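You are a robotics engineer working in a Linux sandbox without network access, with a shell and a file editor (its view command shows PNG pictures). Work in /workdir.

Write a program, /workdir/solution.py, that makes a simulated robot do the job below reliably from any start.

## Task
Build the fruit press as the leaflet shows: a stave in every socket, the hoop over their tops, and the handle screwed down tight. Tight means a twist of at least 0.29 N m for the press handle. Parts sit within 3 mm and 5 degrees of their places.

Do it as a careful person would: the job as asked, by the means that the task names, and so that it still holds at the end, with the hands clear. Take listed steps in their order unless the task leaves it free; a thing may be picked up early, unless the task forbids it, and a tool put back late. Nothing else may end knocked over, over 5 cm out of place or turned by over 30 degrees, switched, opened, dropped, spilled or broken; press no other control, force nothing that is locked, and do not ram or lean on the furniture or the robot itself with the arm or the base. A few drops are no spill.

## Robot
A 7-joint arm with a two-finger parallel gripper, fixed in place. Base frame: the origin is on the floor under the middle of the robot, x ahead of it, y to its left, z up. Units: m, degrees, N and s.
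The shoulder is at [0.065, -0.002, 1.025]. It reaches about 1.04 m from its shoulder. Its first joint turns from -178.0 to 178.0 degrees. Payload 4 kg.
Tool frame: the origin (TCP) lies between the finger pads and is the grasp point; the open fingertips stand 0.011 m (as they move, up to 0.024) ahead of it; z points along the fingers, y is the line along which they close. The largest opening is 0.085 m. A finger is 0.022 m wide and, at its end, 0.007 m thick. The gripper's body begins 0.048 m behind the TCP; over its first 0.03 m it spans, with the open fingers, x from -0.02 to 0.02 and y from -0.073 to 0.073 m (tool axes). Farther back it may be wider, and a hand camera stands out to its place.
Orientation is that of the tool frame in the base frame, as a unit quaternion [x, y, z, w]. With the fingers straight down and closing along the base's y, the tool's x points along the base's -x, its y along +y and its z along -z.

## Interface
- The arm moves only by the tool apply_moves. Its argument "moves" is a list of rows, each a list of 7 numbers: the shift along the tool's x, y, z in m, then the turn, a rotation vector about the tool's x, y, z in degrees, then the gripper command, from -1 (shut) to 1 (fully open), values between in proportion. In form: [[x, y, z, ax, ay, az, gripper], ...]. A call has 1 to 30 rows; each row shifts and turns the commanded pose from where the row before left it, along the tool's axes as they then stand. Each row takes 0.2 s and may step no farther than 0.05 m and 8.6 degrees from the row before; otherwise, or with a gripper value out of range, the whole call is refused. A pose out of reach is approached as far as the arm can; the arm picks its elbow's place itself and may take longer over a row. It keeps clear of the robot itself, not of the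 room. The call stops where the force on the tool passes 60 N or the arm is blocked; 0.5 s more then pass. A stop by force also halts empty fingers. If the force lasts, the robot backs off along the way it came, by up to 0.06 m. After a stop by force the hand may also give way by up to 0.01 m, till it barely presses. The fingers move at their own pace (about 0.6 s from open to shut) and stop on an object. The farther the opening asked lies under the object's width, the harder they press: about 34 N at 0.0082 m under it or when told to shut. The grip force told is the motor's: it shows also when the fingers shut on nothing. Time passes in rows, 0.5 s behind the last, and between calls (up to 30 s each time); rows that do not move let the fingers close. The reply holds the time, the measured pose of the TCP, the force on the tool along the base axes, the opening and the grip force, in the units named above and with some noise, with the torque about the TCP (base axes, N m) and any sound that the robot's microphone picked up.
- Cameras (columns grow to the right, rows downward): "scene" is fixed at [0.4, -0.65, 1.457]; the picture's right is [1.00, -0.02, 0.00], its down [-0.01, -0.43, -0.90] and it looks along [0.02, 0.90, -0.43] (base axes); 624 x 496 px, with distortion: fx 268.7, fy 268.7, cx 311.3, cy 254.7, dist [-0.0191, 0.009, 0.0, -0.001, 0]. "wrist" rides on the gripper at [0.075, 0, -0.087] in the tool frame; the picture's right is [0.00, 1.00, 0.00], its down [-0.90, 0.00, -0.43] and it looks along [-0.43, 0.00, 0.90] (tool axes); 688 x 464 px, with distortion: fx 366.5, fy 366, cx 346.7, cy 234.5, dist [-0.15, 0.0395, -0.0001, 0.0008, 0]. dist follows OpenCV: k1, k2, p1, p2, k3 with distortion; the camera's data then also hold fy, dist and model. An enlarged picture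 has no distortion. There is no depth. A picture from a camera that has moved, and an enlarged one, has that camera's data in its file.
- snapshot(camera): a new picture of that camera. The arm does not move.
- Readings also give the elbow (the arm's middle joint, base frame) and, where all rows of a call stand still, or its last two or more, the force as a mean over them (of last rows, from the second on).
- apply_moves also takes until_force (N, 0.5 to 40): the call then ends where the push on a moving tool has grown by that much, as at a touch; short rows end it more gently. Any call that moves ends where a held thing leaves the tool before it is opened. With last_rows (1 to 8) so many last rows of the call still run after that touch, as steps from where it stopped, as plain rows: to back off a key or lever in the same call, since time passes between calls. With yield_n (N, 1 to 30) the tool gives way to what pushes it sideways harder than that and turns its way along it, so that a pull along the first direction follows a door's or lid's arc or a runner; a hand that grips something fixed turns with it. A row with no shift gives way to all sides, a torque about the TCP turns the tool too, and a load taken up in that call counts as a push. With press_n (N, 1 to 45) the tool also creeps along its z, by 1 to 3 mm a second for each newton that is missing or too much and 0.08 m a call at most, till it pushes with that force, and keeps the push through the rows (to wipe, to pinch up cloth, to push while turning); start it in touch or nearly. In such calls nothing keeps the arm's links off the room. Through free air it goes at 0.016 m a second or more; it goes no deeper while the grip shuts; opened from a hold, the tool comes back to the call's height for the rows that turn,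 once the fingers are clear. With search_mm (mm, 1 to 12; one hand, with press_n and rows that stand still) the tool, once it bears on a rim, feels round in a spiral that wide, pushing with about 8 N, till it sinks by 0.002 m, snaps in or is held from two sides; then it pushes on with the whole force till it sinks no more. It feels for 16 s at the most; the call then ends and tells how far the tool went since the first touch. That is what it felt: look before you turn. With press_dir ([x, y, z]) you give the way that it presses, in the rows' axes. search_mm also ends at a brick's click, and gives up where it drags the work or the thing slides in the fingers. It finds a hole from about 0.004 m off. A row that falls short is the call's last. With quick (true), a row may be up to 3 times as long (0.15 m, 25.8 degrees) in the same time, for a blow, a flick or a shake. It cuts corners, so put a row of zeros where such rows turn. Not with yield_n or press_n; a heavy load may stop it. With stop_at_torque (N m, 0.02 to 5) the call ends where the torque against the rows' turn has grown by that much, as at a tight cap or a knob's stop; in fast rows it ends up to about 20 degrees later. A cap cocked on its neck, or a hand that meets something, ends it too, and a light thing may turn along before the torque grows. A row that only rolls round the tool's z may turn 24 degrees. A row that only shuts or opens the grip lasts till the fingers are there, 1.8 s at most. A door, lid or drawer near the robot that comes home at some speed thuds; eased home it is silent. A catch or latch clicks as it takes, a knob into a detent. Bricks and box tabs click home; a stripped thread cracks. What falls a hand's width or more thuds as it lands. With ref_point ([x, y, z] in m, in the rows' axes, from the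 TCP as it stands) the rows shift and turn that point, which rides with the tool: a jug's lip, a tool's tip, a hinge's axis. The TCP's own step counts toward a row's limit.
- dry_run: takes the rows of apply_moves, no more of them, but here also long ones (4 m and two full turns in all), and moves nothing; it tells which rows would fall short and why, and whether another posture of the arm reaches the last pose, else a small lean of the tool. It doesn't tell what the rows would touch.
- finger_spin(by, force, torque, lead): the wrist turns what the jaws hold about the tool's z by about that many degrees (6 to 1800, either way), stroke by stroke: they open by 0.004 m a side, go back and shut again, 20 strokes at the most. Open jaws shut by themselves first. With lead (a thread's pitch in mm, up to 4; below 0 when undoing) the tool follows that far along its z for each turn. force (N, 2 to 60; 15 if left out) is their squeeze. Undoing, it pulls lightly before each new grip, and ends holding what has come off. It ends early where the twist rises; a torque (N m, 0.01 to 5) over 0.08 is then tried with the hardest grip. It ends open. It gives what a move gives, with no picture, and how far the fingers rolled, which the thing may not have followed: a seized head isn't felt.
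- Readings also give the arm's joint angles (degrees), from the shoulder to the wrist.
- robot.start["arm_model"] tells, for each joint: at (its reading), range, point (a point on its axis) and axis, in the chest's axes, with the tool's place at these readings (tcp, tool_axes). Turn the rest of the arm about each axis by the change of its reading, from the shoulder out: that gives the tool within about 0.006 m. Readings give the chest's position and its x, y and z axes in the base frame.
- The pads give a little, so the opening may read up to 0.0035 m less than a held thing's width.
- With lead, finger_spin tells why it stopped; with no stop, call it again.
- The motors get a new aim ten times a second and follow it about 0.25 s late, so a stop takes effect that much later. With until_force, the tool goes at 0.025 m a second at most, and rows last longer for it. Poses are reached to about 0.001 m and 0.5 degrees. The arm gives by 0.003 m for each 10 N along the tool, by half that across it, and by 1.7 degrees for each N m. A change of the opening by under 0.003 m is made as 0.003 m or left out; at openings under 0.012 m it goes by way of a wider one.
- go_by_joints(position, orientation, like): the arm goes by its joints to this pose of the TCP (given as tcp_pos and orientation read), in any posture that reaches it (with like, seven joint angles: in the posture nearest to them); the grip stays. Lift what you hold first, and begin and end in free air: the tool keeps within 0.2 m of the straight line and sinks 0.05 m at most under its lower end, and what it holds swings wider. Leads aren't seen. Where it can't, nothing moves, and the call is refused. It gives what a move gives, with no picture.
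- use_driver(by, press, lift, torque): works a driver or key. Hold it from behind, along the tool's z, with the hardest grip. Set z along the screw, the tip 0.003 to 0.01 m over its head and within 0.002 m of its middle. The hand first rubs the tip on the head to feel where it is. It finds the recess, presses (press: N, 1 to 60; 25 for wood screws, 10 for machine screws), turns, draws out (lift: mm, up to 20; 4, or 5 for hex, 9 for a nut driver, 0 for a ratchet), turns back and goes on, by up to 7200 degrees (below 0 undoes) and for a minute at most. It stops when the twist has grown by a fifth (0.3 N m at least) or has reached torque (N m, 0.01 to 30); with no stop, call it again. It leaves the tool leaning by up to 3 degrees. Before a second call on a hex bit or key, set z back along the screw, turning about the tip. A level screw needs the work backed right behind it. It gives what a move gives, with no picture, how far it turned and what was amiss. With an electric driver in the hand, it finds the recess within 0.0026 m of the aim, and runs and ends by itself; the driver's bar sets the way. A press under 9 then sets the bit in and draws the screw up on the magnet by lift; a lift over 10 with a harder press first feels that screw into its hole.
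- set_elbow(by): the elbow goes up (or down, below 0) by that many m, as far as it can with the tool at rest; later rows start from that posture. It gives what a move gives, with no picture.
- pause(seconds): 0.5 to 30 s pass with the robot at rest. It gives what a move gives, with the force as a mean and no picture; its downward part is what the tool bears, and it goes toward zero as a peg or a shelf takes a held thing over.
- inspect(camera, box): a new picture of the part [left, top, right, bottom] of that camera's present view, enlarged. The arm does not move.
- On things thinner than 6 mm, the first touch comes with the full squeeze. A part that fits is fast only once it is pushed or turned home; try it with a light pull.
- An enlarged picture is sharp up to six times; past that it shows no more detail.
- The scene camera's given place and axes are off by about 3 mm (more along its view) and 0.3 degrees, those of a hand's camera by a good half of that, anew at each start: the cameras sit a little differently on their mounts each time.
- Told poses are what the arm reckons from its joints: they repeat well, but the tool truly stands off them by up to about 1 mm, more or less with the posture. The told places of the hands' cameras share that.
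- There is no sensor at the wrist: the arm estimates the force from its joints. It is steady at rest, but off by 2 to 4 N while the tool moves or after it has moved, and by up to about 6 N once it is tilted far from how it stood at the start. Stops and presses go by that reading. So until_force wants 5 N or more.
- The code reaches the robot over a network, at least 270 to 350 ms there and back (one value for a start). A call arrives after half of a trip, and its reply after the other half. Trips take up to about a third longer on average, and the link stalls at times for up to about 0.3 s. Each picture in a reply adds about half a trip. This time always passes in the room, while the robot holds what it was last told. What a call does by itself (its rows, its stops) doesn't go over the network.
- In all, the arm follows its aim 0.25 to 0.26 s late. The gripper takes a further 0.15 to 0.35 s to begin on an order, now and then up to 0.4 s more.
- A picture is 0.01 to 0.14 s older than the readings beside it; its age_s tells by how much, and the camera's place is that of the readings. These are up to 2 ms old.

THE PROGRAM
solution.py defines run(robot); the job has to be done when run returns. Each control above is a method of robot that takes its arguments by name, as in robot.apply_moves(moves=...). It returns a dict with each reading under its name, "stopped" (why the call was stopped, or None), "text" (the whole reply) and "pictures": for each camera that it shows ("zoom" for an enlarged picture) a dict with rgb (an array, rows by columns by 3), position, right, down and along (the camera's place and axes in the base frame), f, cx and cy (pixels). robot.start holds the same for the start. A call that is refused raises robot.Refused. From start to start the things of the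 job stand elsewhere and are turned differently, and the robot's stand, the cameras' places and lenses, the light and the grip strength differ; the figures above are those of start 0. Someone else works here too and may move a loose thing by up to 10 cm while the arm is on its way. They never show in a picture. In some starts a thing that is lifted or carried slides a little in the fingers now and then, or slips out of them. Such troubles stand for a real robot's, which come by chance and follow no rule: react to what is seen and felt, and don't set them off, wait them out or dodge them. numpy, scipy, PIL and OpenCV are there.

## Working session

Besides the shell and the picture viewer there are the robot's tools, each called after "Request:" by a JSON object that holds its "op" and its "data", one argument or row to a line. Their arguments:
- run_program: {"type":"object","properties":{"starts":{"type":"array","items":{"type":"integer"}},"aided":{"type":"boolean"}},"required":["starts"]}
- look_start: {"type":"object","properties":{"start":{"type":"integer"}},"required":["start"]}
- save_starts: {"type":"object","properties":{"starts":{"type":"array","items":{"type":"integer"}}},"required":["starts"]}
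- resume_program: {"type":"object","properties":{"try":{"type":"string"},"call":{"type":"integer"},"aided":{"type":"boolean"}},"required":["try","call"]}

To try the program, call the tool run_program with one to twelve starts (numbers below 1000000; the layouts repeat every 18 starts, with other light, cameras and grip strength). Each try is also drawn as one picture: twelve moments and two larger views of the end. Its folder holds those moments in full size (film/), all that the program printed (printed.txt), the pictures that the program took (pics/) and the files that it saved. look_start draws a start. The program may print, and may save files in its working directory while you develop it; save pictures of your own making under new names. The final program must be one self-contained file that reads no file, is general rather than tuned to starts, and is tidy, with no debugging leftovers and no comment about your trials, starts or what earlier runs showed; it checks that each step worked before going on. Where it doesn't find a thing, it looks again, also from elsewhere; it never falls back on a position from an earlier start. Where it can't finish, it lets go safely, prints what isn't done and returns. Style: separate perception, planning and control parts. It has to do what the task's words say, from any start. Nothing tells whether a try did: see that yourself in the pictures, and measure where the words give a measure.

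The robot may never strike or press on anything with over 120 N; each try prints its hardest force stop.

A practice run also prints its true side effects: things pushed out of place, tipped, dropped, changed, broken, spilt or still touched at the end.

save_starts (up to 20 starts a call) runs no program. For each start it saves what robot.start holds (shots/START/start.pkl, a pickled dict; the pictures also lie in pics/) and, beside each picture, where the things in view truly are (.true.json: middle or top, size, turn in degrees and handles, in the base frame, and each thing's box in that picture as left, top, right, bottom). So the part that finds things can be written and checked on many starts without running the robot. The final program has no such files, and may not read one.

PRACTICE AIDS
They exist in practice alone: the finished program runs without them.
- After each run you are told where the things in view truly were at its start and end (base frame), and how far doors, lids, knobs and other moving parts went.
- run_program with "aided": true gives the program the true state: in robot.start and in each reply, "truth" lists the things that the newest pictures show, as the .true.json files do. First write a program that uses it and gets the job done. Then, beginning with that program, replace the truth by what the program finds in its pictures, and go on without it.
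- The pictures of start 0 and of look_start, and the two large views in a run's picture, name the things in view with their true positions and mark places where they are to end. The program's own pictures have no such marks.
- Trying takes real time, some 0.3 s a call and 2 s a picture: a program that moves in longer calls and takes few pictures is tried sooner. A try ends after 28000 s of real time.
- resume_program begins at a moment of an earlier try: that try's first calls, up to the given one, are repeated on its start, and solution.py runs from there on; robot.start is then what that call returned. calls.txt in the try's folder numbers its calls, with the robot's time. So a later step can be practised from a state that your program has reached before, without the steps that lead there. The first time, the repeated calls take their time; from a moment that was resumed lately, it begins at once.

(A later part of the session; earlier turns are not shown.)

View /workdir/pics/m.png

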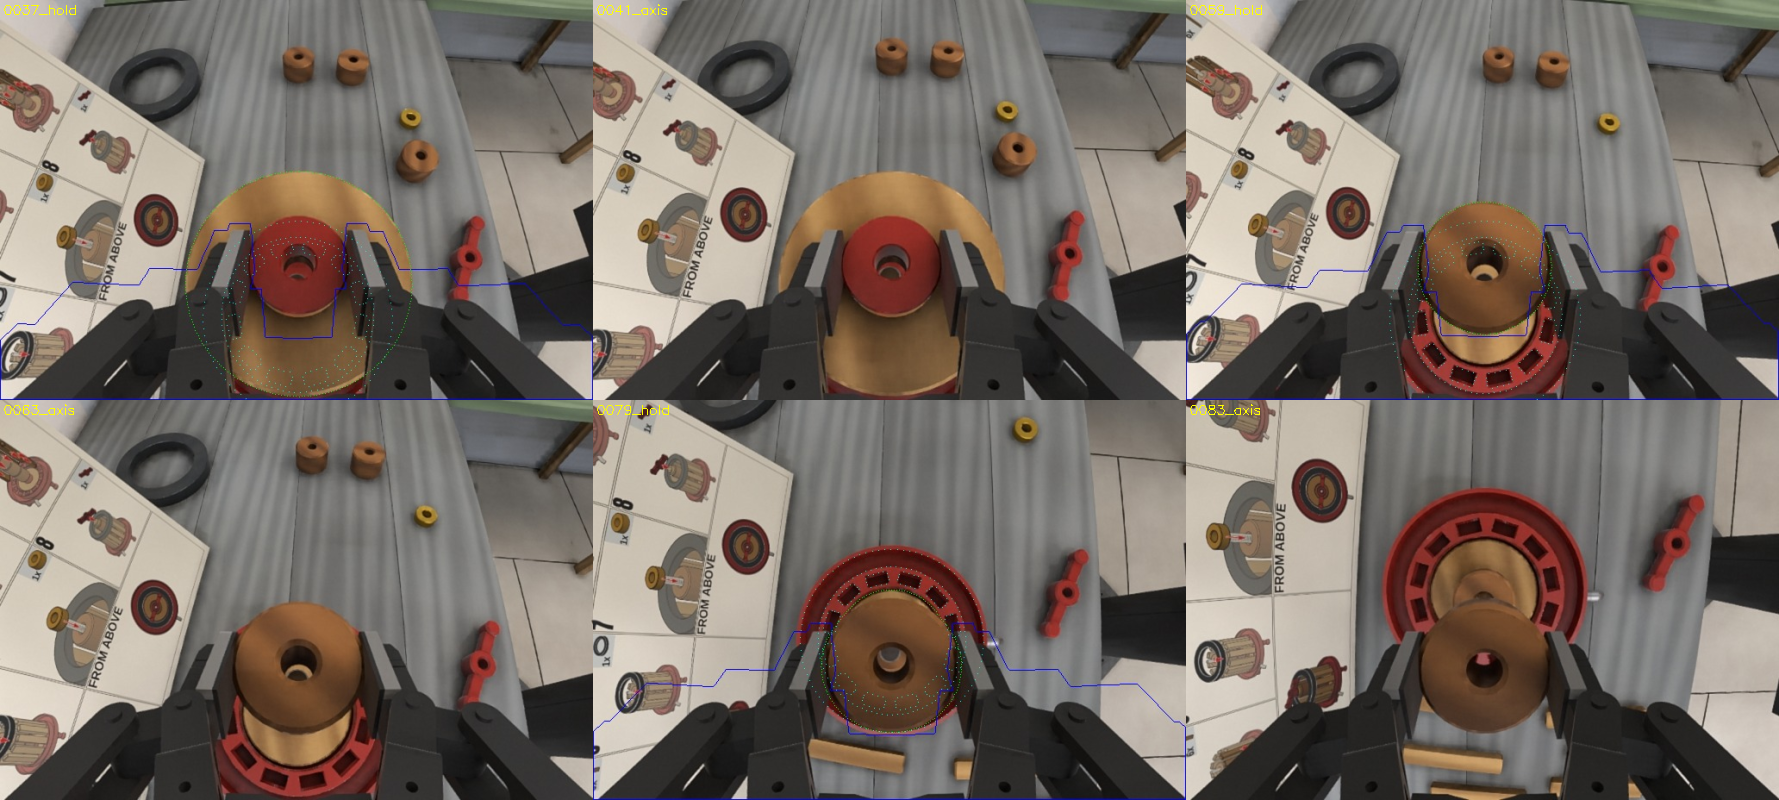

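```bash
cd /workdir && wc -l src/*.py dev/*.py && cat src/1_geometry.py
```

```text
  232 src/1_geometry.py
  445 src/2_perception.py
  413 src/3_planning.py
  133 src/4_control.py
  252 src/5_job.py
   55 dev/base.py
   23 dev/e1.py
   28 dev/e2.py
   30 dev/e3.py
   54 dev/hooks.py
   26 dev/kin0.py
   27 dev/lib.py
   10 dev/meas.py
    9 dev/mont.py
   62 dev/panfit.py
   14 dev/t.py
    9 dev/x1.py
 1822 total
"""Builds the fruit press in the leaflet's order: plate, blocks, staves, hoop, collar, handle.

The file has five parts: geometry (the kit's and the hand's shapes), perception, planning,
control, and the job itself. Lengths are in m, angles in degrees, poses are 4 x 4 matrices.
"""
import itertools
from dataclasses import dataclass
from functools import lru_cache

import cv2
import numpy as np
from scipy.ndimage import gaussian_filter1d, map_coordinates
from scipy.spatial.transform import Rotation

# =====================================================================================
# Geometry
# =====================================================================================

MM = 0.001
X, Y, Z = np.eye(3)

STAVE_WIDTH, STAVE_THICK, STAVE_LENGTH = 0.022, 0.012, 0.125
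SOCKETS, SOCKET_CIRCLE, SOCKET_WIDTH, SOCKET_THICK = 12, 0.064, 0.0227, 0.0127
PAN_FLOOR, PAN_RADIUS = 0.040, 0.099
RING_TOP, RING_RADIUS = 0.058, 0.0753
RIM_TOP, RIM_INNER = 0.054, 0.0949
SPINDLE_TOP, SPINDLE_RADIUS, THREAD_PITCH = 0.207, 0.006, 0.00175
PLATE_HEIGHT, BLOCK_HEIGHT, COLLAR_HEIGHT, HANDLE_HEIGHT = 0.030, 0.036, 0.012, 0.024
HOOP_OUTER, HOOP_INNER, HOOP_HEIGHT = 0.075, 0.0525, 0.020
PAD_HALF_WIDTH = 0.011
FULL_OPENING = 0.085
CAMERA_PLACE = np.array([0.075, 0.0, -0.0875])


def unit(v):
    v = np.asarray(v, float)
    return v / np.maximum(np.linalg.norm(v, axis=-1, keepdims=True), 1e-12)


def wrap(angle, period=360.0):
    return (angle + period / 2) % period - period / 2


def bearing(v):
    return float(np.degrees(np.arctan2(v[1], v[0])))


def direction(angle):
    a = np.radians(angle)
    return np.stack([np.cos(a), np.sin(a), np.zeros_like(a)], -1)


def turn(vector):
    """Rotation matrix of a rotation vector in degrees."""
    return cv2.Rodrigues(np.radians(np.asarray(vector, float)))[0]


def turn_vector(rotation):
    return Rotation.from_matrix(rotation).as_rotvec(degrees=True)


def pose(place=(0, 0, 0), rotation=np.eye(3)):
    out = np.eye(4)
    out[:3, :3], out[:3, 3] = rotation, place
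    return out


def inverse(frame):
    return pose(-frame[:3, :3].T @ frame[:3, 3], frame[:3, :3].T)


def apply(frame, points):
    return np.asarray(points) @ frame[:3, :3].T + frame[:3, 3]


def shifted(frame, by):
    return pose(frame[:3, 3] + by, frame[:3, :3])


def turned_about(point, vector):
    """The motion that turns space by a rotation vector about a point."""
    rotation = turn(vector)
    return pose(point - rotation @ point, rotation)


def apart(a, b):
    """Level distance between two poses."""
    return float(np.linalg.norm(a[:2, 3] - b[:2, 3]))


def lean(frame):
    """Angle between a pose's z and the vertical."""
    return float(np.degrees(np.arccos(np.clip(frame[2, 2], -1, 1))))


def attitude(heading, tilt=0.0):
    """Tool axes with the camera toward heading and the fingers raised by tilt toward it."""
    return turn(Z * heading) @ turn(-Y * tilt) @ np.diag([1.0, -1.0, -1.0])


def circle(radius, height, count=48):
    return direction(np.arange(count) * 360 / count) * radius + Z * height


def drum(radius, low, high, bevel=0.001, at=0.0):
    rings = [(radius - bevel, low), (radius, low + bevel), (radius, high - bevel), (radius - bevel, high)]
    return np.vstack([circle(r, z) for r, z in rings]) + X * at


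def corners(low, high):
    return np.array(list(itertools.product(*zip(low, high))), float)


@dataclass(frozen=True, eq=False)
class Kind:
    """A kind of part. Its origin is the middle of its foot, its z points up once it is built in."""
    name: str
    count: int
    colour: str
    height: float
    radius: float
    grip_width: float
    pieces: tuple
    bore: float = 0.0

    @property
    def middle(self):
        return Z * self.height / 2


STAVE = Kind("stave", SOCKETS, "wood", STAVE_LENGTH, 0.0125, STAVE_WIDTH, (np.vstack([
    corners((-0.011, -0.006, 0.003), (0.011, 0.006, STAVE_LENGTH - 0.003)),
    corners((-0.0095, -0.0045, 0.0), (0.0095, 0.0045, STAVE_LENGTH))]),))
PLATE = Kind("plate", 1, "wood", PLATE_HEIGHT, 0.051, 0.040, (drum(0.051, 0, 0.014),), 0.007)
BLOCK = Kind("block", 3, "wood", BLOCK_HEIGHT, 0.025, 0.050, (drum(0.025, 0, BLOCK_HEIGHT, 0.002),), 0.0068)
COLLAR = Kind("collar", 1, "wood", COLLAR_HEIGHT, 0.016, 0.032, (drum(0.016, 0, COLLAR_HEIGHT),), 0.0067)
HOOP = Kind("hoop", 1, "dark", HOOP_HEIGHT, HOOP_OUTER, HOOP_OUTER - HOOP_INNER,
            (drum(HOOP_OUTER, 0, HOOP_HEIGHT, 0.0005),), HOOP_INNER)
HANDLE = Kind("handle", 1, "red", HANDLE_HEIGHT, 0.0575, 0.032, (
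    drum(0.016, 0, HANDLE_HEIGHT), corners((-0.048, -0.007, 0.008), (0.048, 0.007, 0.020)),
    drum(0.0095, 0.008, 0.026, 0.002, -0.048), drum(0.0095, 0.008, 0.026, 0.002, 0.048)), 0.0065)
KINDS = (PLATE, BLOCK, STAVE, HOOP, COLLAR, HANDLE)
PAN_PIECES = (drum(PAN_RADIUS, 0.0, RING_TOP), drum(SPINDLE_RADIUS, PAN_FLOOR, SPINDLE_TOP))


def socket_pose(index):
    """Where a stave stands, in the pan's frame; the pan's x points away from its spout."""
    angle = (index + 0.5) * 360 / SOCKETS
    return pose(direction(angle) * SOCKET_CIRCLE + Z * PAN_FLOOR, turn(Z * (angle + 90)))


def fingertip(gap):
    """How far the fingertips stand ahead of the TCP; they swing on links as they close."""
    return float(np.sqrt(0.05715 ** 2 - (gap / 2 - 0.005) ** 2) - 0.0326)


@dataclass(frozen=True, eq=False)
class Solid:
    """A box, or a cylinder about its z, and the extra room that it is to be given."""
    frame: np.ndarray
    half: np.ndarray
    round: bool = False
    margin: float = 0.0

    @staticmethod
    def between(low, high, **more):
        low, high = np.array(low) * MM, np.array(high) * MM
        return Solid(pose((low + high) / 2), abs(high - low) / 2, **more)

    def vertices(self):
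        if self.round:
            return apply(self.frame, np.vstack([circle(self.half[0], s * self.half[2], 16) for s in (-1, 1)]))
        return apply(self.frame, corners(-self.half, self.half))

    def distance(self, points):
        local = abs((points - self.frame[:3, 3]) @ self.frame[:3, :3])
        if self.round:
            out = np.stack([np.hypot(local[:, 0], local[:, 1]), local[:, 2]], -1) - self.half[1:]
        else:
            out = local - self.half
        return np.linalg.norm(np.maximum(out, 0), axis=-1) + np.minimum(out.max(-1), 0) - self.margin


@lru_cache(maxsize=None)
def _hand_solids(gap_mm):
    g, tip = gap_mm / 2, fingertip(gap_mm * MM) / MM
    solids = []
    for s in (-1, 1):
        solids += [Solid.between((-11, s * g, tip - 6), (11, s * (g + 7), tip)),
                   Solid.between((-11, s * g, tip - 38), (11, s * (g + 12), tip - 6)),
                   Solid.between((-14, s * g, tip - 50), (14, s * (g + 26), tip - 34)),
                   Solid.between((-19, s * g / 2, tip - 66), (19, s * min(g + 42, 73), tip - 48))]
    span = 58 + 0.36 * g
    return tuple(solids + [
        Solid.between((-20, -span, -94), (20, span, -42)),
        Solid.between((-39, -39, -130), (39, 39, -92), round=True, margin=0.003),
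        Solid.between((-47, -47, -310), (47, 47, -130), round=True, margin=0.005),
        Solid(pose((0.0715, 0, -0.090), turn(-Y * 25.5)), np.array([0.0105, 0.022, 0.0115]), margin=0.005),
        Solid.between((30, -9, -116), (62, 9, -92), margin=0.003),
        Solid.between((-51, -18, -109), (-28, 18, -75), margin=0.004),
        Solid.between((30, -48, -153), (72, 48, -124), margin=0.005)])


def hand_solids(gap):
    """The gripper, its cameras and the wrist, in the tool frame."""
    return _hand_solids(int(round(gap / MM)))


def part_solids(kind, frame):
    """A part's pieces as solids, with the part at the given pose."""
    solids = []
    for piece in kind.pieces:
        low, high = piece.min(0), piece.max(0)
        solids.append(Solid(frame @ pose((low + high) / 2), (high - low) / 2, round=len(piece) > 16))
    return tuple(solids)


@dataclass(eq=False)
class Thing:
    """A part at a pose. Of two sightings the one with the lower doubt is kept."""
    kind: Kind
    frame: np.ndarray
    doubt: float = 0.0

    @property
    def middle(self):
        return apply(self.frame, self.kind.middle)

    def pieces(self):
        return [apply(self.frame, piece) for piece in self.kind.pieces]
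```

```bash
cd /workdir && cat src/2_perception.py
```

```text
# =====================================================================================
# Perception
# =====================================================================================

class View:
    """A picture with its camera. mount corrects the camera's told place (mm) and axes (degrees)."""

    def __init__(self, picture, white=np.ones(3), mount=np.zeros(6), tool=None, gap=None):
        self.picture, self.white, self.tool, self.gap = picture, white, tool, gap
        self.size = picture["rgb"].shape[:2]
        self.focal = np.array([picture["f"], picture.get("fy") or picture["f"]])
        self.centre = np.array([picture["cx"], picture["cy"]])
        dist = picture.get("dist")
        self.dist = np.zeros(5) if dist is None else np.asarray(dist, float)
        u, _, vt = np.linalg.svd(np.stack([picture["right"], picture["down"], picture["along"]], 1))
        self._told_axes = u @ vt
        self._channels = {}
        self.remount(mount)

    def remount(self, mount):
        self.place = np.asarray(self.picture["position"]) + self._told_axes @ mount[:3] * MM
        self.axes = self._told_axes @ turn(mount[3:])

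    def _ideal(self, points):
        local = (np.asarray(points) - self.place) @ self.axes
        return local[..., :2] / np.maximum(local[..., 2:], 0.004)

    def _to_pixels(self, xy):
        k1, k2, p1, p2, k3 = self.dist
        x, y = xy[..., 0], xy[..., 1]
        r2 = np.minimum(x * x + y * y, 2.5)
        gain = 1 + r2 * (k1 + r2 * (k2 + r2 * k3))
        return np.stack([x * gain + 2 * p1 * x * y + p2 * (r2 + 2 * x * x),
                         y * gain + 2 * p2 * x * y + p1 * (r2 + 2 * y * y)], -1) * self.focal + self.centre

    def project(self, points):
        return self._to_pixels(self._ideal(points))

    def on_level(self, pixels, height):
        """Where the rays through pixels meet the level plane at height."""
        pixels = np.asarray(pixels, float)
        xy = (pixels - self.centre) / self.focal
        for _ in range(12):
            xy = xy + (pixels - self._to_pixels(xy)) / self.focal
        rays = np.concatenate([xy, np.ones_like(xy[..., :1])], -1) @ self.axes.T
        return self.place + rays * (height - self.place[2]) / np.minimum(rays[..., 2:], -0.02)

    def scale(self, point):
        """Pixels per m at a point."""
        return self.focal[0] / max((point - self.place) @ self.axes[:, 2], 0.02)

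    def sample(self, image, pixels, outside=0.0):
        return map_coordinates(image, [pixels[..., 1], pixels[..., 0]], output=np.float32, order=1, cval=outside)

    def channel(self, name):
        """An image that is high on things of the named colour."""
        if not self._channels:
            rgb = cv2.GaussianBlur(self.picture["rgb"].astype(np.float32), (0, 0), 0.7)
            r, g, b = np.moveaxis(rgb / self.white.astype(np.float32), -1, 0)
            light = np.log((r + g + b) / 3 + 8)
            self._channels = {"wood": (np.minimum(g, r) - b) / (g + b + 24), "red": (r - g) / (r + g + 16),
                              "light": light * 0.3, "dark": np.log(np.maximum(r, g) + 8) * -0.3,
                              "paint": r / 400}
        return self._channels[name]

    def colour_mask(self, colour):
        wood, red = self.channel("wood"), self.channel("red")
        if colour == "wood":
            return (wood > 0.11) & (red > 0.03) & (red < wood + 0.13)
        if colour == "red":
            return (red > 0.17) & (red > wood + 0.13)
        dark = self.channel("dark")
        small = cv2.resize(dark, None, fx=0.25, fy=0.25, interpolation=cv2.INTER_AREA)
        width = int(self.focal[0] * 0.08) | 1
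        around = cv2.morphologyEx(small, cv2.MORPH_OPEN, np.ones((width, width), np.uint8))
        return (dark - cv2.resize(around, self.size[::-1]) > 0.135) & (abs(red) < 0.09) & (abs(wood) < 0.09)

    def hull(self, vertices):
        """Indices of the vertices on a convex piece's outline, in order."""
        return cv2.convexHull(self._ideal(vertices).astype(np.float32), returnPoints=False)[:, 0]

    def cover(self, pieces, grow=0):
        """The pixels that convex pieces cover."""
        mask = np.zeros(self.size, np.uint8)
        steps = np.linspace(0, 1, 6, endpoint=False)[None, :, None]
        for piece in pieces:
            if ((piece - self.place) @ self.axes[:, 2]).max() > 0.02:
                xy = self._ideal(piece)[self.hull(piece)]
                xy = (xy[:, None] + steps * (np.roll(xy, -1, 0) - xy)[:, None]).reshape(-1, 2)
                cv2.fillPoly(mask, [np.round(self._to_pixels(xy) * 4).astype(np.int32)], 1, shift=2)
        return cv2.dilate(mask, np.ones((2 * grow + 1,) * 2, np.uint8)) if grow else mask

    def hidden(self, pieces=()):
        """The pixels taken by the hand and by the given pieces."""
        hand = [] if self.tool is None else [apply(self.tool, s.vertices()) for s in hand_solids(self.gap)[:9]]
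        return self.cover(hand + list(pieces), grow=2)

    def box_around(self, points, border=8):
        pixels = self.project(points)
        low = np.clip(pixels.min(0) - border, 0, np.array(self.size[::-1]) - 40)
        high = np.clip(pixels.max(0) + border, low + 40, self.size[::-1])
        return [int(v) for v in (*low, *high)]


def white_balance(picture, pixels=None):
    """The colour cast, from the picture's nearly grey pixels (or from those among the given ones)."""
    rgb = cv2.blur(picture["rgb"].astype(np.float32), (5, 5))
    if pixels is not None:
        pixels = pixels[((pixels >= 0) & (pixels < rgb.shape[1::-1])).all(1)].astype(int)
        rgb = rgb[pixels[:, 1], pixels[:, 0]]
    rgb = rgb.reshape(-1, 3)
    grey = rgb[(rgb.min(1) > np.maximum(50, 0.72 * rgb.max(1))) & (rgb.max(1) < 245)]
    return np.median(grey / grey.mean(1, keepdims=True), 0) if len(grey) > 50 else np.ones(3)


@dataclass
class Edges:
    """Model points, and the pixels and normals of the picture's edges that they were matched with."""
    points: np.ndarray
    pixels: np.ndarray
    normals: np.ndarray
    sought: int

    def misfit(self, view, frame):
        return ((view.project(apply(frame, self.points)) - self.pixels) * self.normals).sum(1)


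def find_edges(view, channel, frame, points, normals, reach, hidden):
    """Looks along each image normal, up to reach pixels either way, for where the channel falls."""
    pixels = view.project(apply(frame, points))
    steps = np.arange(-np.ceil(reach) - 2, np.ceil(reach) + 2.1, 0.5)
    lines = pixels[:, None] + steps[None, :, None] * normals[:, None]
    along = normals[:, None, ::-1] * [1, -1]
    values = sum(view.sample(view.channel(channel), lines + s * along) for s in (-1.5, 0, 1.5)) / 3
    blind = gaussian_filter1d(view.sample(hidden, lines, outside=1.0), 1.5, axis=1) > 0.05
    fall = np.where(blind, 0, -gaussian_filter1d(values, 2.0, order=1, axis=1))
    peaks = (fall[:, 1:-1] >= fall[:, :-2]) & (fall[:, 1:-1] > fall[:, 2:]) & ~blind[:, :-2] & ~blind[:, 2:]
    merit = np.where(peaks, fall[:, 1:-1], 0) / (1 + (steps[1:-1] / (reach + 2)) ** 2)
    rows, best = np.arange(len(points)), merit.argmax(1) + 1
    a, b, c = fall[rows, best - 1], fall[rows, best], fall[rows, best + 1]
    offset = steps[best] + 0.25 * np.clip((a - c) / np.minimum(a - 2 * b + c, -1e-9), -1, 1)
    in_sight = ~blind[:, len(steps) // 2]
    good = in_sight & (merit.max(1) > 0.004)
    return Edges(points[good], (pixels + offset[:, None] * normals)[good], normals[good], int(in_sight.sum()))


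def level_normals(view, frame, points, outward):
    """Image normals of level edges whose low side lies toward outward (in the model's frame)."""
    pixels = view.project(apply(frame, points))
    along = view.project(apply(frame, points + np.cross(outward, Z) * 1e-4)) - pixels
    normals = unit(along[:, ::-1] * [1, -1])
    side = ((view.project(apply(frame, points + outward * 1e-4)) - pixels) * normals).sum(1)
    return normals * np.where(side < 0, -1, 1)[:, None]


def outline(view, kind, frame):
    """Model points on a part's outline as the camera sees it, with outward image normals."""
    points, normals = [], []
    placed = [apply(frame, piece) for piece in kind.pieces]
    for i, piece in enumerate(kind.pieces):
        order = view.hull(placed[i])
        order = np.append(order, order[0])
        run = np.append(0, np.cumsum(np.linalg.norm(np.diff(view.project(placed[i][order]), axis=0), axis=1) + 1e-9))
        count = int(np.clip(run[-1] / 3, 24, 240))
        at = (np.arange(count) + 0.5) / count * run[-1]
        k = np.searchsorted(run, at) - 1
        edge = piece[order[k + 1]] - piece[order[k]]
        found = piece[order[k]] + edge * ((at - run[k]) / (run[k + 1] - run[k]))[:, None]
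        pixels = view.project(apply(frame, found))
        along = view.project(apply(frame, found + unit(edge) * 1e-4)) - pixels
        keep = np.ones(count, bool)
        if len(placed) > 1:
            keep = view.sample(view.cover(placed[:i] + placed[i + 1:], grow=1), pixels) < 0.5
        points.append(found[keep])
        normals.append(unit(along[:, ::-1] * [1, -1])[keep])
    if kind is HOOP:
        inward = -circle(1.0, 0.0, 120)
        wall_seen = ((apply(inverse(frame), view.place) + inward * kind.bore) * inward).sum(1) > 0
        points.append(-inward * kind.bore + np.outer(~wall_seen, Z * kind.height))
        normals.append(level_normals(view, frame, points[-1], inward))
    return np.vstack(points), np.vstack(normals)


def solve(misfit, x, spread, tolerance):
    """Robust least squares from x; spread is how far each unknown is expected to be from zero."""
    prior = 1 / np.asarray(spread, float) ** 2
    for _ in range(2):
        errors = misfit(x)
        slopes = np.stack([(misfit(x + e * 0.01) - errors) / 0.01 for e in np.eye(len(x))], 1)
        step = np.zeros(len(x))
        for widen in (4, 2, 1, 1, 1):
            weight = 1 / (1 + ((errors + slopes @ step) / (tolerance * widen)) ** 2) ** 2 / 4
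            normal = slopes.T @ (slopes * weight[:, None]) + np.diag(prior)
            step = -np.linalg.solve(normal, slopes.T @ (weight * errors) + prior * x)
        x = x + step
    return x


def narrowing(first, last=2.5):
    """Search widths in pixels, halving from first to last."""
    return np.geomspace(max(first, last), last, 2 + int(np.log2(max(first / last, 1))))


def fit_outline(view, kind, pose_of, x, spread, reach, hidden):
    """Fits the unknowns x of a part's pose to its outline. Gives the pose and the share that matches."""
    x = np.asarray(x, float)
    scale = view.scale(apply(pose_of(x), kind.middle))
    for pixels in narrowing(reach * scale):
        frame = pose_of(x)
        edges = find_edges(view, kind.colour, frame, *outline(view, kind, frame), pixels, hidden)
        if len(edges.points) < 10:
            return frame, 0.0
        x = solve(lambda v: edges.misfit(view, pose_of(v)), x, spread, pixels / 2)
    close = abs(edges.misfit(view, pose_of(x))) < max(1.2, 0.0006 * scale)
    return pose_of(x), close.sum() / edges.sought


def slid(frame, middle):
    """Poses got by sliding (mm) and turning (degrees) a thing on its level support."""
    return lambda x: shifted(turned_about(middle, Z * x[2]) @ frame, np.array([x[0], x[1], 0]) * MM)


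def blobs(mask, least):
    """Each connected patch of a mask as its filled picture and its border pixels."""
    mask = cv2.morphologyEx(mask.astype(np.uint8), cv2.MORPH_OPEN, np.ones((3, 3), np.uint8))
    for border in cv2.findContours(mask, cv2.RETR_EXTERNAL, cv2.CHAIN_APPROX_NONE)[0]:
        if cv2.contourArea(border) >= least:
            yield cv2.drawContours(np.zeros_like(mask), [border], -1, 1, -1), border[:, 0]


def footprint(view, border, height):
    """Middle, length, width and bearing of the rectangle round a patch, taken to lie at height."""
    (x, y), (a, b), angle = cv2.minAreaRect((view.on_level(border, height)[:, :2] / MM).astype(np.float32))
    return np.array([x * MM, y * MM, height]), max(a, b) * MM, min(a, b) * MM, angle + (90 if b > a else 0)


# ------------------------------------------------------------------ the pan and the leaflet

@lru_cache(maxsize=None)
def pan_edges():
    """Points on the sharp edges of sockets, ring and rim, each with the way to its darker side."""
    points, outward = [], []
    for index in range(SOCKETS):
        frame = shifted(socket_pose(index), Z * (RING_TOP - PAN_FLOOR))
        for s in (-1, 1):
            for u in (-0.35, -0.12, 0.12, 0.35):
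                points.append(apply(frame, [u * SOCKET_WIDTH, s * SOCKET_THICK / 2, 0]))
                outward.append(-s * frame[:3, 1])
            for u in (-0.25, 0.0, 0.25):
                points.append(apply(frame, [s * SOCKET_WIDTH / 2, u * SOCKET_THICK, 0]))
                outward.append(-s * frame[:3, 0])
    rays = circle(1.0, 0.0, 90)
    return (np.vstack([points, circle(RING_RADIUS, RING_TOP, 90), circle(RIM_INNER, RIM_TOP, 90)]),
            np.vstack([outward, rays, -rays]))


def spot_pan(view):
    """The rough middle of the pan's rim, from the largest round red patch and its apparent size."""
    best = None
    red = cv2.morphologyEx(view.colour_mask("red").astype(np.uint8), cv2.MORPH_CLOSE, np.ones((3, 3), np.uint8))
    for patch, border in blobs(red, 300):
        rays = unit(view.on_level(border, view.place[2] - 1.0) - view.place)
        sight = unit(rays.mean(0))
        across = rays @ unit(np.cross(sight, Z + X * 1e-6))
        middle = view.place + sight * 2 * PAN_RADIUS / np.ptp(across)
        _, length, width, _ = footprint(view, border, middle[2])
        if width > 0.15 and length < 0.32 and np.hypot(*middle[:2]) < 1.1 and 0.5 < middle[2] < 1.0:
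            if best is None or patch.sum() > best[0]:
                best = patch.sum(), middle
    return None if best is None else best[1]


def match_pan(view, frame, reach, hidden):
    points, outward = pan_edges()
    return find_edges(view, "paint", frame, points, level_normals(view, frame, points, outward), reach, hidden)


def moved_pan(frame, x):
    return pose(frame[:3, 3] + x[:3] * MM, turn(Z * x[3]) @ frame[:3, :3])


def fit_pan(view, frame, reach=0.003, in_front=(), spread=(5, 5, 0.3, 2)):
    """Refines the pan's pose in one picture. Gives it, the share of edges that match and their number."""
    x = np.zeros(4)
    hidden = view.hidden(in_front)
    for pixels in narrowing(reach * view.scale(frame[:3, 3])):
        edges = match_pan(view, moved_pan(frame, x), pixels, hidden)
        if len(edges.points) < 20:
            return frame, 0.0, 0
        x = solve(lambda v: edges.misfit(view, moved_pan(frame, v)), x, spread, pixels / 2)
    close = int((abs(edges.misfit(view, moved_pan(frame, x))) < 1.3).sum())
    return moved_pan(frame, x), close / edges.sought, close


def find_pan(view):
    """The pan's pose, but for whole socket steps of turn, from a close picture; or None."""
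    middle = spot_pan(view)
    if middle is None:
        return None
    fits = [fit_pan(view, pose(middle - Z * RIM_TOP, turn(Z * yaw)), 0.008, spread=(30, 30, 30, 10))
            for yaw in np.arange(0, 360 / SOCKETS, 5)]
    frame, share, _ = max(fits, key=lambda fit: fit[2])
    return frame if share > 0.7 else None


def calibrate(views, frame):
    """The hand camera's mounting error and the pan's pose, from pictures taken from several sides."""
    x = np.zeros(10 + 6 * len(views))
    spread = np.r_[10, 10, 10, 5, [1.5] * 3, [0.15] * 3, ([0.15] * 3 + [0.04] * 3) * len(views)] * 1.5

    def misfit(v, matches):
        errors = []
        for view, edges, wobble in zip(views, matches, v[10:].reshape(-1, 6)):
            view.remount(v[4:10] + wobble)
            errors.append(edges.misfit(view, moved_pan(frame, v)))
        return np.concatenate(errors)

    own = [fit_pan(view, frame, 0.006, spread=(10, 10, 10, 5))[0] for view in views]
    matches = [match_pan(view, seen, 3, view.hidden()) for view, seen in zip(views, own)]
    for tolerance in (20, 5, 1.2):
        x = solve(lambda v: misfit(v, matches), x, spread, tolerance)
    return x[4:10], moved_pan(frame, x)


def face_spout(views, frame):
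    """Turns the pan's pose by whole socket steps so that its x points away from the steel spout."""
    angles = np.arange(SOCKETS) * 360 / SOCKETS
    scores = []
    for view in views:
        hidden, row = view.hidden([apply(frame, piece) for piece in PAN_PIECES]), []
        for angle in angles:
            local = [[[-r, s, 0.036] for r in np.linspace(0.103, 0.116, 8)]
                     for s in (-0.011, -0.003, -0.0015, 0.0, 0.0015, 0.003, 0.011)]
            pixels = view.project(apply(frame @ pose(rotation=turn(Z * angle)), local))
            seen = (view.sample(hidden, pixels, outside=1.0) < 0.5).all(0)
            grey = np.maximum(view.sample(view.channel("wood"), pixels), view.sample(view.channel("red"), pixels)) < 0.1
            light = view.sample(view.channel("light"), pixels)
            gleam = (light[1:-1].max(0) - light[[0, -1]].max(0)) * grey[3]
            row.append(gleam[seen].sum())
        scores.append(row)
    return frame @ pose(rotation=turn(Z * angles[np.sum(scores, 0).argmax()]))


LEAFLET_WIDTH, LEAFLET_DEPTH, LEAFLET_HEIGHT = 0.42, 0.17, 0.265


def find_leaflet(views, pan):
    """The pose of the leaflet's foot, a long pale edge behind the pan; its x points to the back."""
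    away = bearing(pan[:3, 3])
    angles, depths = away + np.arange(-56, 57, 2.0), np.arange(0.09, 0.32, 0.005)
    sides = np.arange(-0.42, 0.421, 0.01)
    ahead, left = direction(angles)[:, None, None], direction(angles + 90)[:, None, None]
    points = pan[:3, 3] + ahead * depths[:, None, None] + left * sides[:, None]
    total, count = np.zeros(points.shape[:3]), np.zeros(points.shape[:3])
    for view in views:
        hidden = view.hidden([apply(pan, piece) for piece in PAN_PIECES]) | view.colour_mask("wood")
        near, far = view.project(points - ahead * 0.007), view.project(points + ahead * 0.007)
        seen = view.sample(hidden, near, 1.0) + view.sample(hidden, far, 1.0) < 0.1
        rise = view.sample(view.channel("light"), far) - view.sample(view.channel("light"), near)
        total += seen * (np.clip(rise, 0, 0.08) - 0.03)
        count += seen
    span = int(LEAFLET_WIDTH / 0.01)
    running = np.cumsum(total / np.maximum(count, 1), axis=2)
    score = (running[..., span:] - running[..., :-span]) / span
    a, d, s = np.unravel_index(score.argmax(), score.shape)
    return pose(points[a, d, s + span // 2], turn(Z * angles[a])) if score.max() > 0.012 else None


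# ------------------------------------------------------------------ loose parts

def resting(kind, rotation, middle, table):
    """The pose of a part that lies on the table with its middle over the given point."""
    frame = pose(middle - rotation @ kind.middle, rotation)
    return shifted(frame, Z * (table - min(apply(frame, piece)[:, 2].min() for piece in kind.pieces)))


def guesses(view, colour, border, table):
    """The parts and poses that could account for a patch, judged by its size."""
    def lying(kind, height, rotation):
        middle, _, _, angle = footprint(view, border, table + height / 2)
        return kind, resting(kind, turn(Z * angle) @ rotation, middle, table)

    _, length, width, _ = footprint(view, border, table + 0.012)
    upright, on_side = np.eye(3), turn(Y * 90)
    if colour == "red" and 0.085 < length < 0.14 and 0.022 < width < 0.06:
        yield lying(HANDLE, 0.034, upright)
    if colour != "wood":
        return
    if 0.09 < length < 0.15 and 0.009 < width < 0.042:
        yield lying(STAVE, STAVE_THICK, on_side @ turn(Z * 90))
        yield lying(STAVE, STAVE_WIDTH, on_side)
    if 0.092 < length < 0.135 and 0.07 < width:
        yield lying(PLATE, 0.014, upright)
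    if 0.045 < length < 0.105 and 0.036 < width < 0.068:
        yield lying(BLOCK, BLOCK_HEIGHT, upright)
    if 0.027 < length < 0.052 and 0.025 < width < 0.04:
        yield lying(COLLAR, COLLAR_HEIGHT, upright)


def sighting(view, kind, frame, hidden, reach):
    """Fits a guessed part to the picture; gives it as a Thing, and the share of its outline that matches."""
    middle = apply(frame, kind.middle)
    spread = (30, 30, 30 if kind in (STAVE, HANDLE) or lean(frame) > 45 else 0.01)
    frame, share = fit_outline(view, kind, slid(frame, middle), np.zeros(3), spread, reach, hidden)
    sight = view.place - middle
    return Thing(kind, frame, float(sight @ sight / sight[2] / max(share, 0.01))), share


def find_hoop(view, table, hidden):
    """The dark ring of the hoop's size in a picture, or None."""
    step, top = 0.003, table + HOOP_HEIGHT
    axis = np.arange(-0.6, 0.6, step)
    grid = np.stack([*np.meshgrid(axis + view.place[0], axis + view.place[1]), np.full((len(axis),) * 2, top)], -1)
    pixels = view.project(grid)
    seen = 1 - view.sample(hidden, pixels, outside=1.0)
    dark = view.sample(view.colour_mask("dark").astype(np.uint8), pixels)
    radius = np.hypot(*np.mgrid[-34:35, -34:35]) * step
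    band = ((radius > HOOP_INNER + step) & (radius < HOOP_OUTER - step)).astype(np.float32)
    rest = ((radius < HOOP_INNER - 0.016) | ((radius > HOOP_OUTER + 0.016) & (radius < 0.1))).astype(np.float32)
    score = cv2.filter2D(dark * seen, -1, band / band.sum() - rest / rest.sum())
    if score.max() < 0.45:
        return None
    middle = grid[np.unravel_index(score.argmax(), score.shape)]
    thing, share = sighting(view, HOOP, pose(middle - Z * HOOP_HEIGHT), hidden, 0.012)
    return thing if share > 0.6 else None


def find_things(view, table, hidden):
    """The loose parts that lie on the table in plain sight."""
    things = []
    for colour in ("wood", "red"):
        for patch, border in blobs(view.colour_mask(colour) & (hidden == 0), 80):
            best = None
            for kind, frame in guesses(view, colour, border, table):
                thing, share = sighting(view, kind, frame, hidden, 0.008)
                drawn = view.cover(thing.pieces()) & (hidden == 0)
                overlap = (drawn & patch).sum() / (drawn | patch).sum()
                if share > 0.6 and overlap > 0.75 and (best is None or share + overlap > best[0]):
                    best = share + overlap, thing
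            if best:
                things.append(best[1])
    hoop = find_hoop(view, table, hidden)
    return things + [hoop] if hoop else things
```

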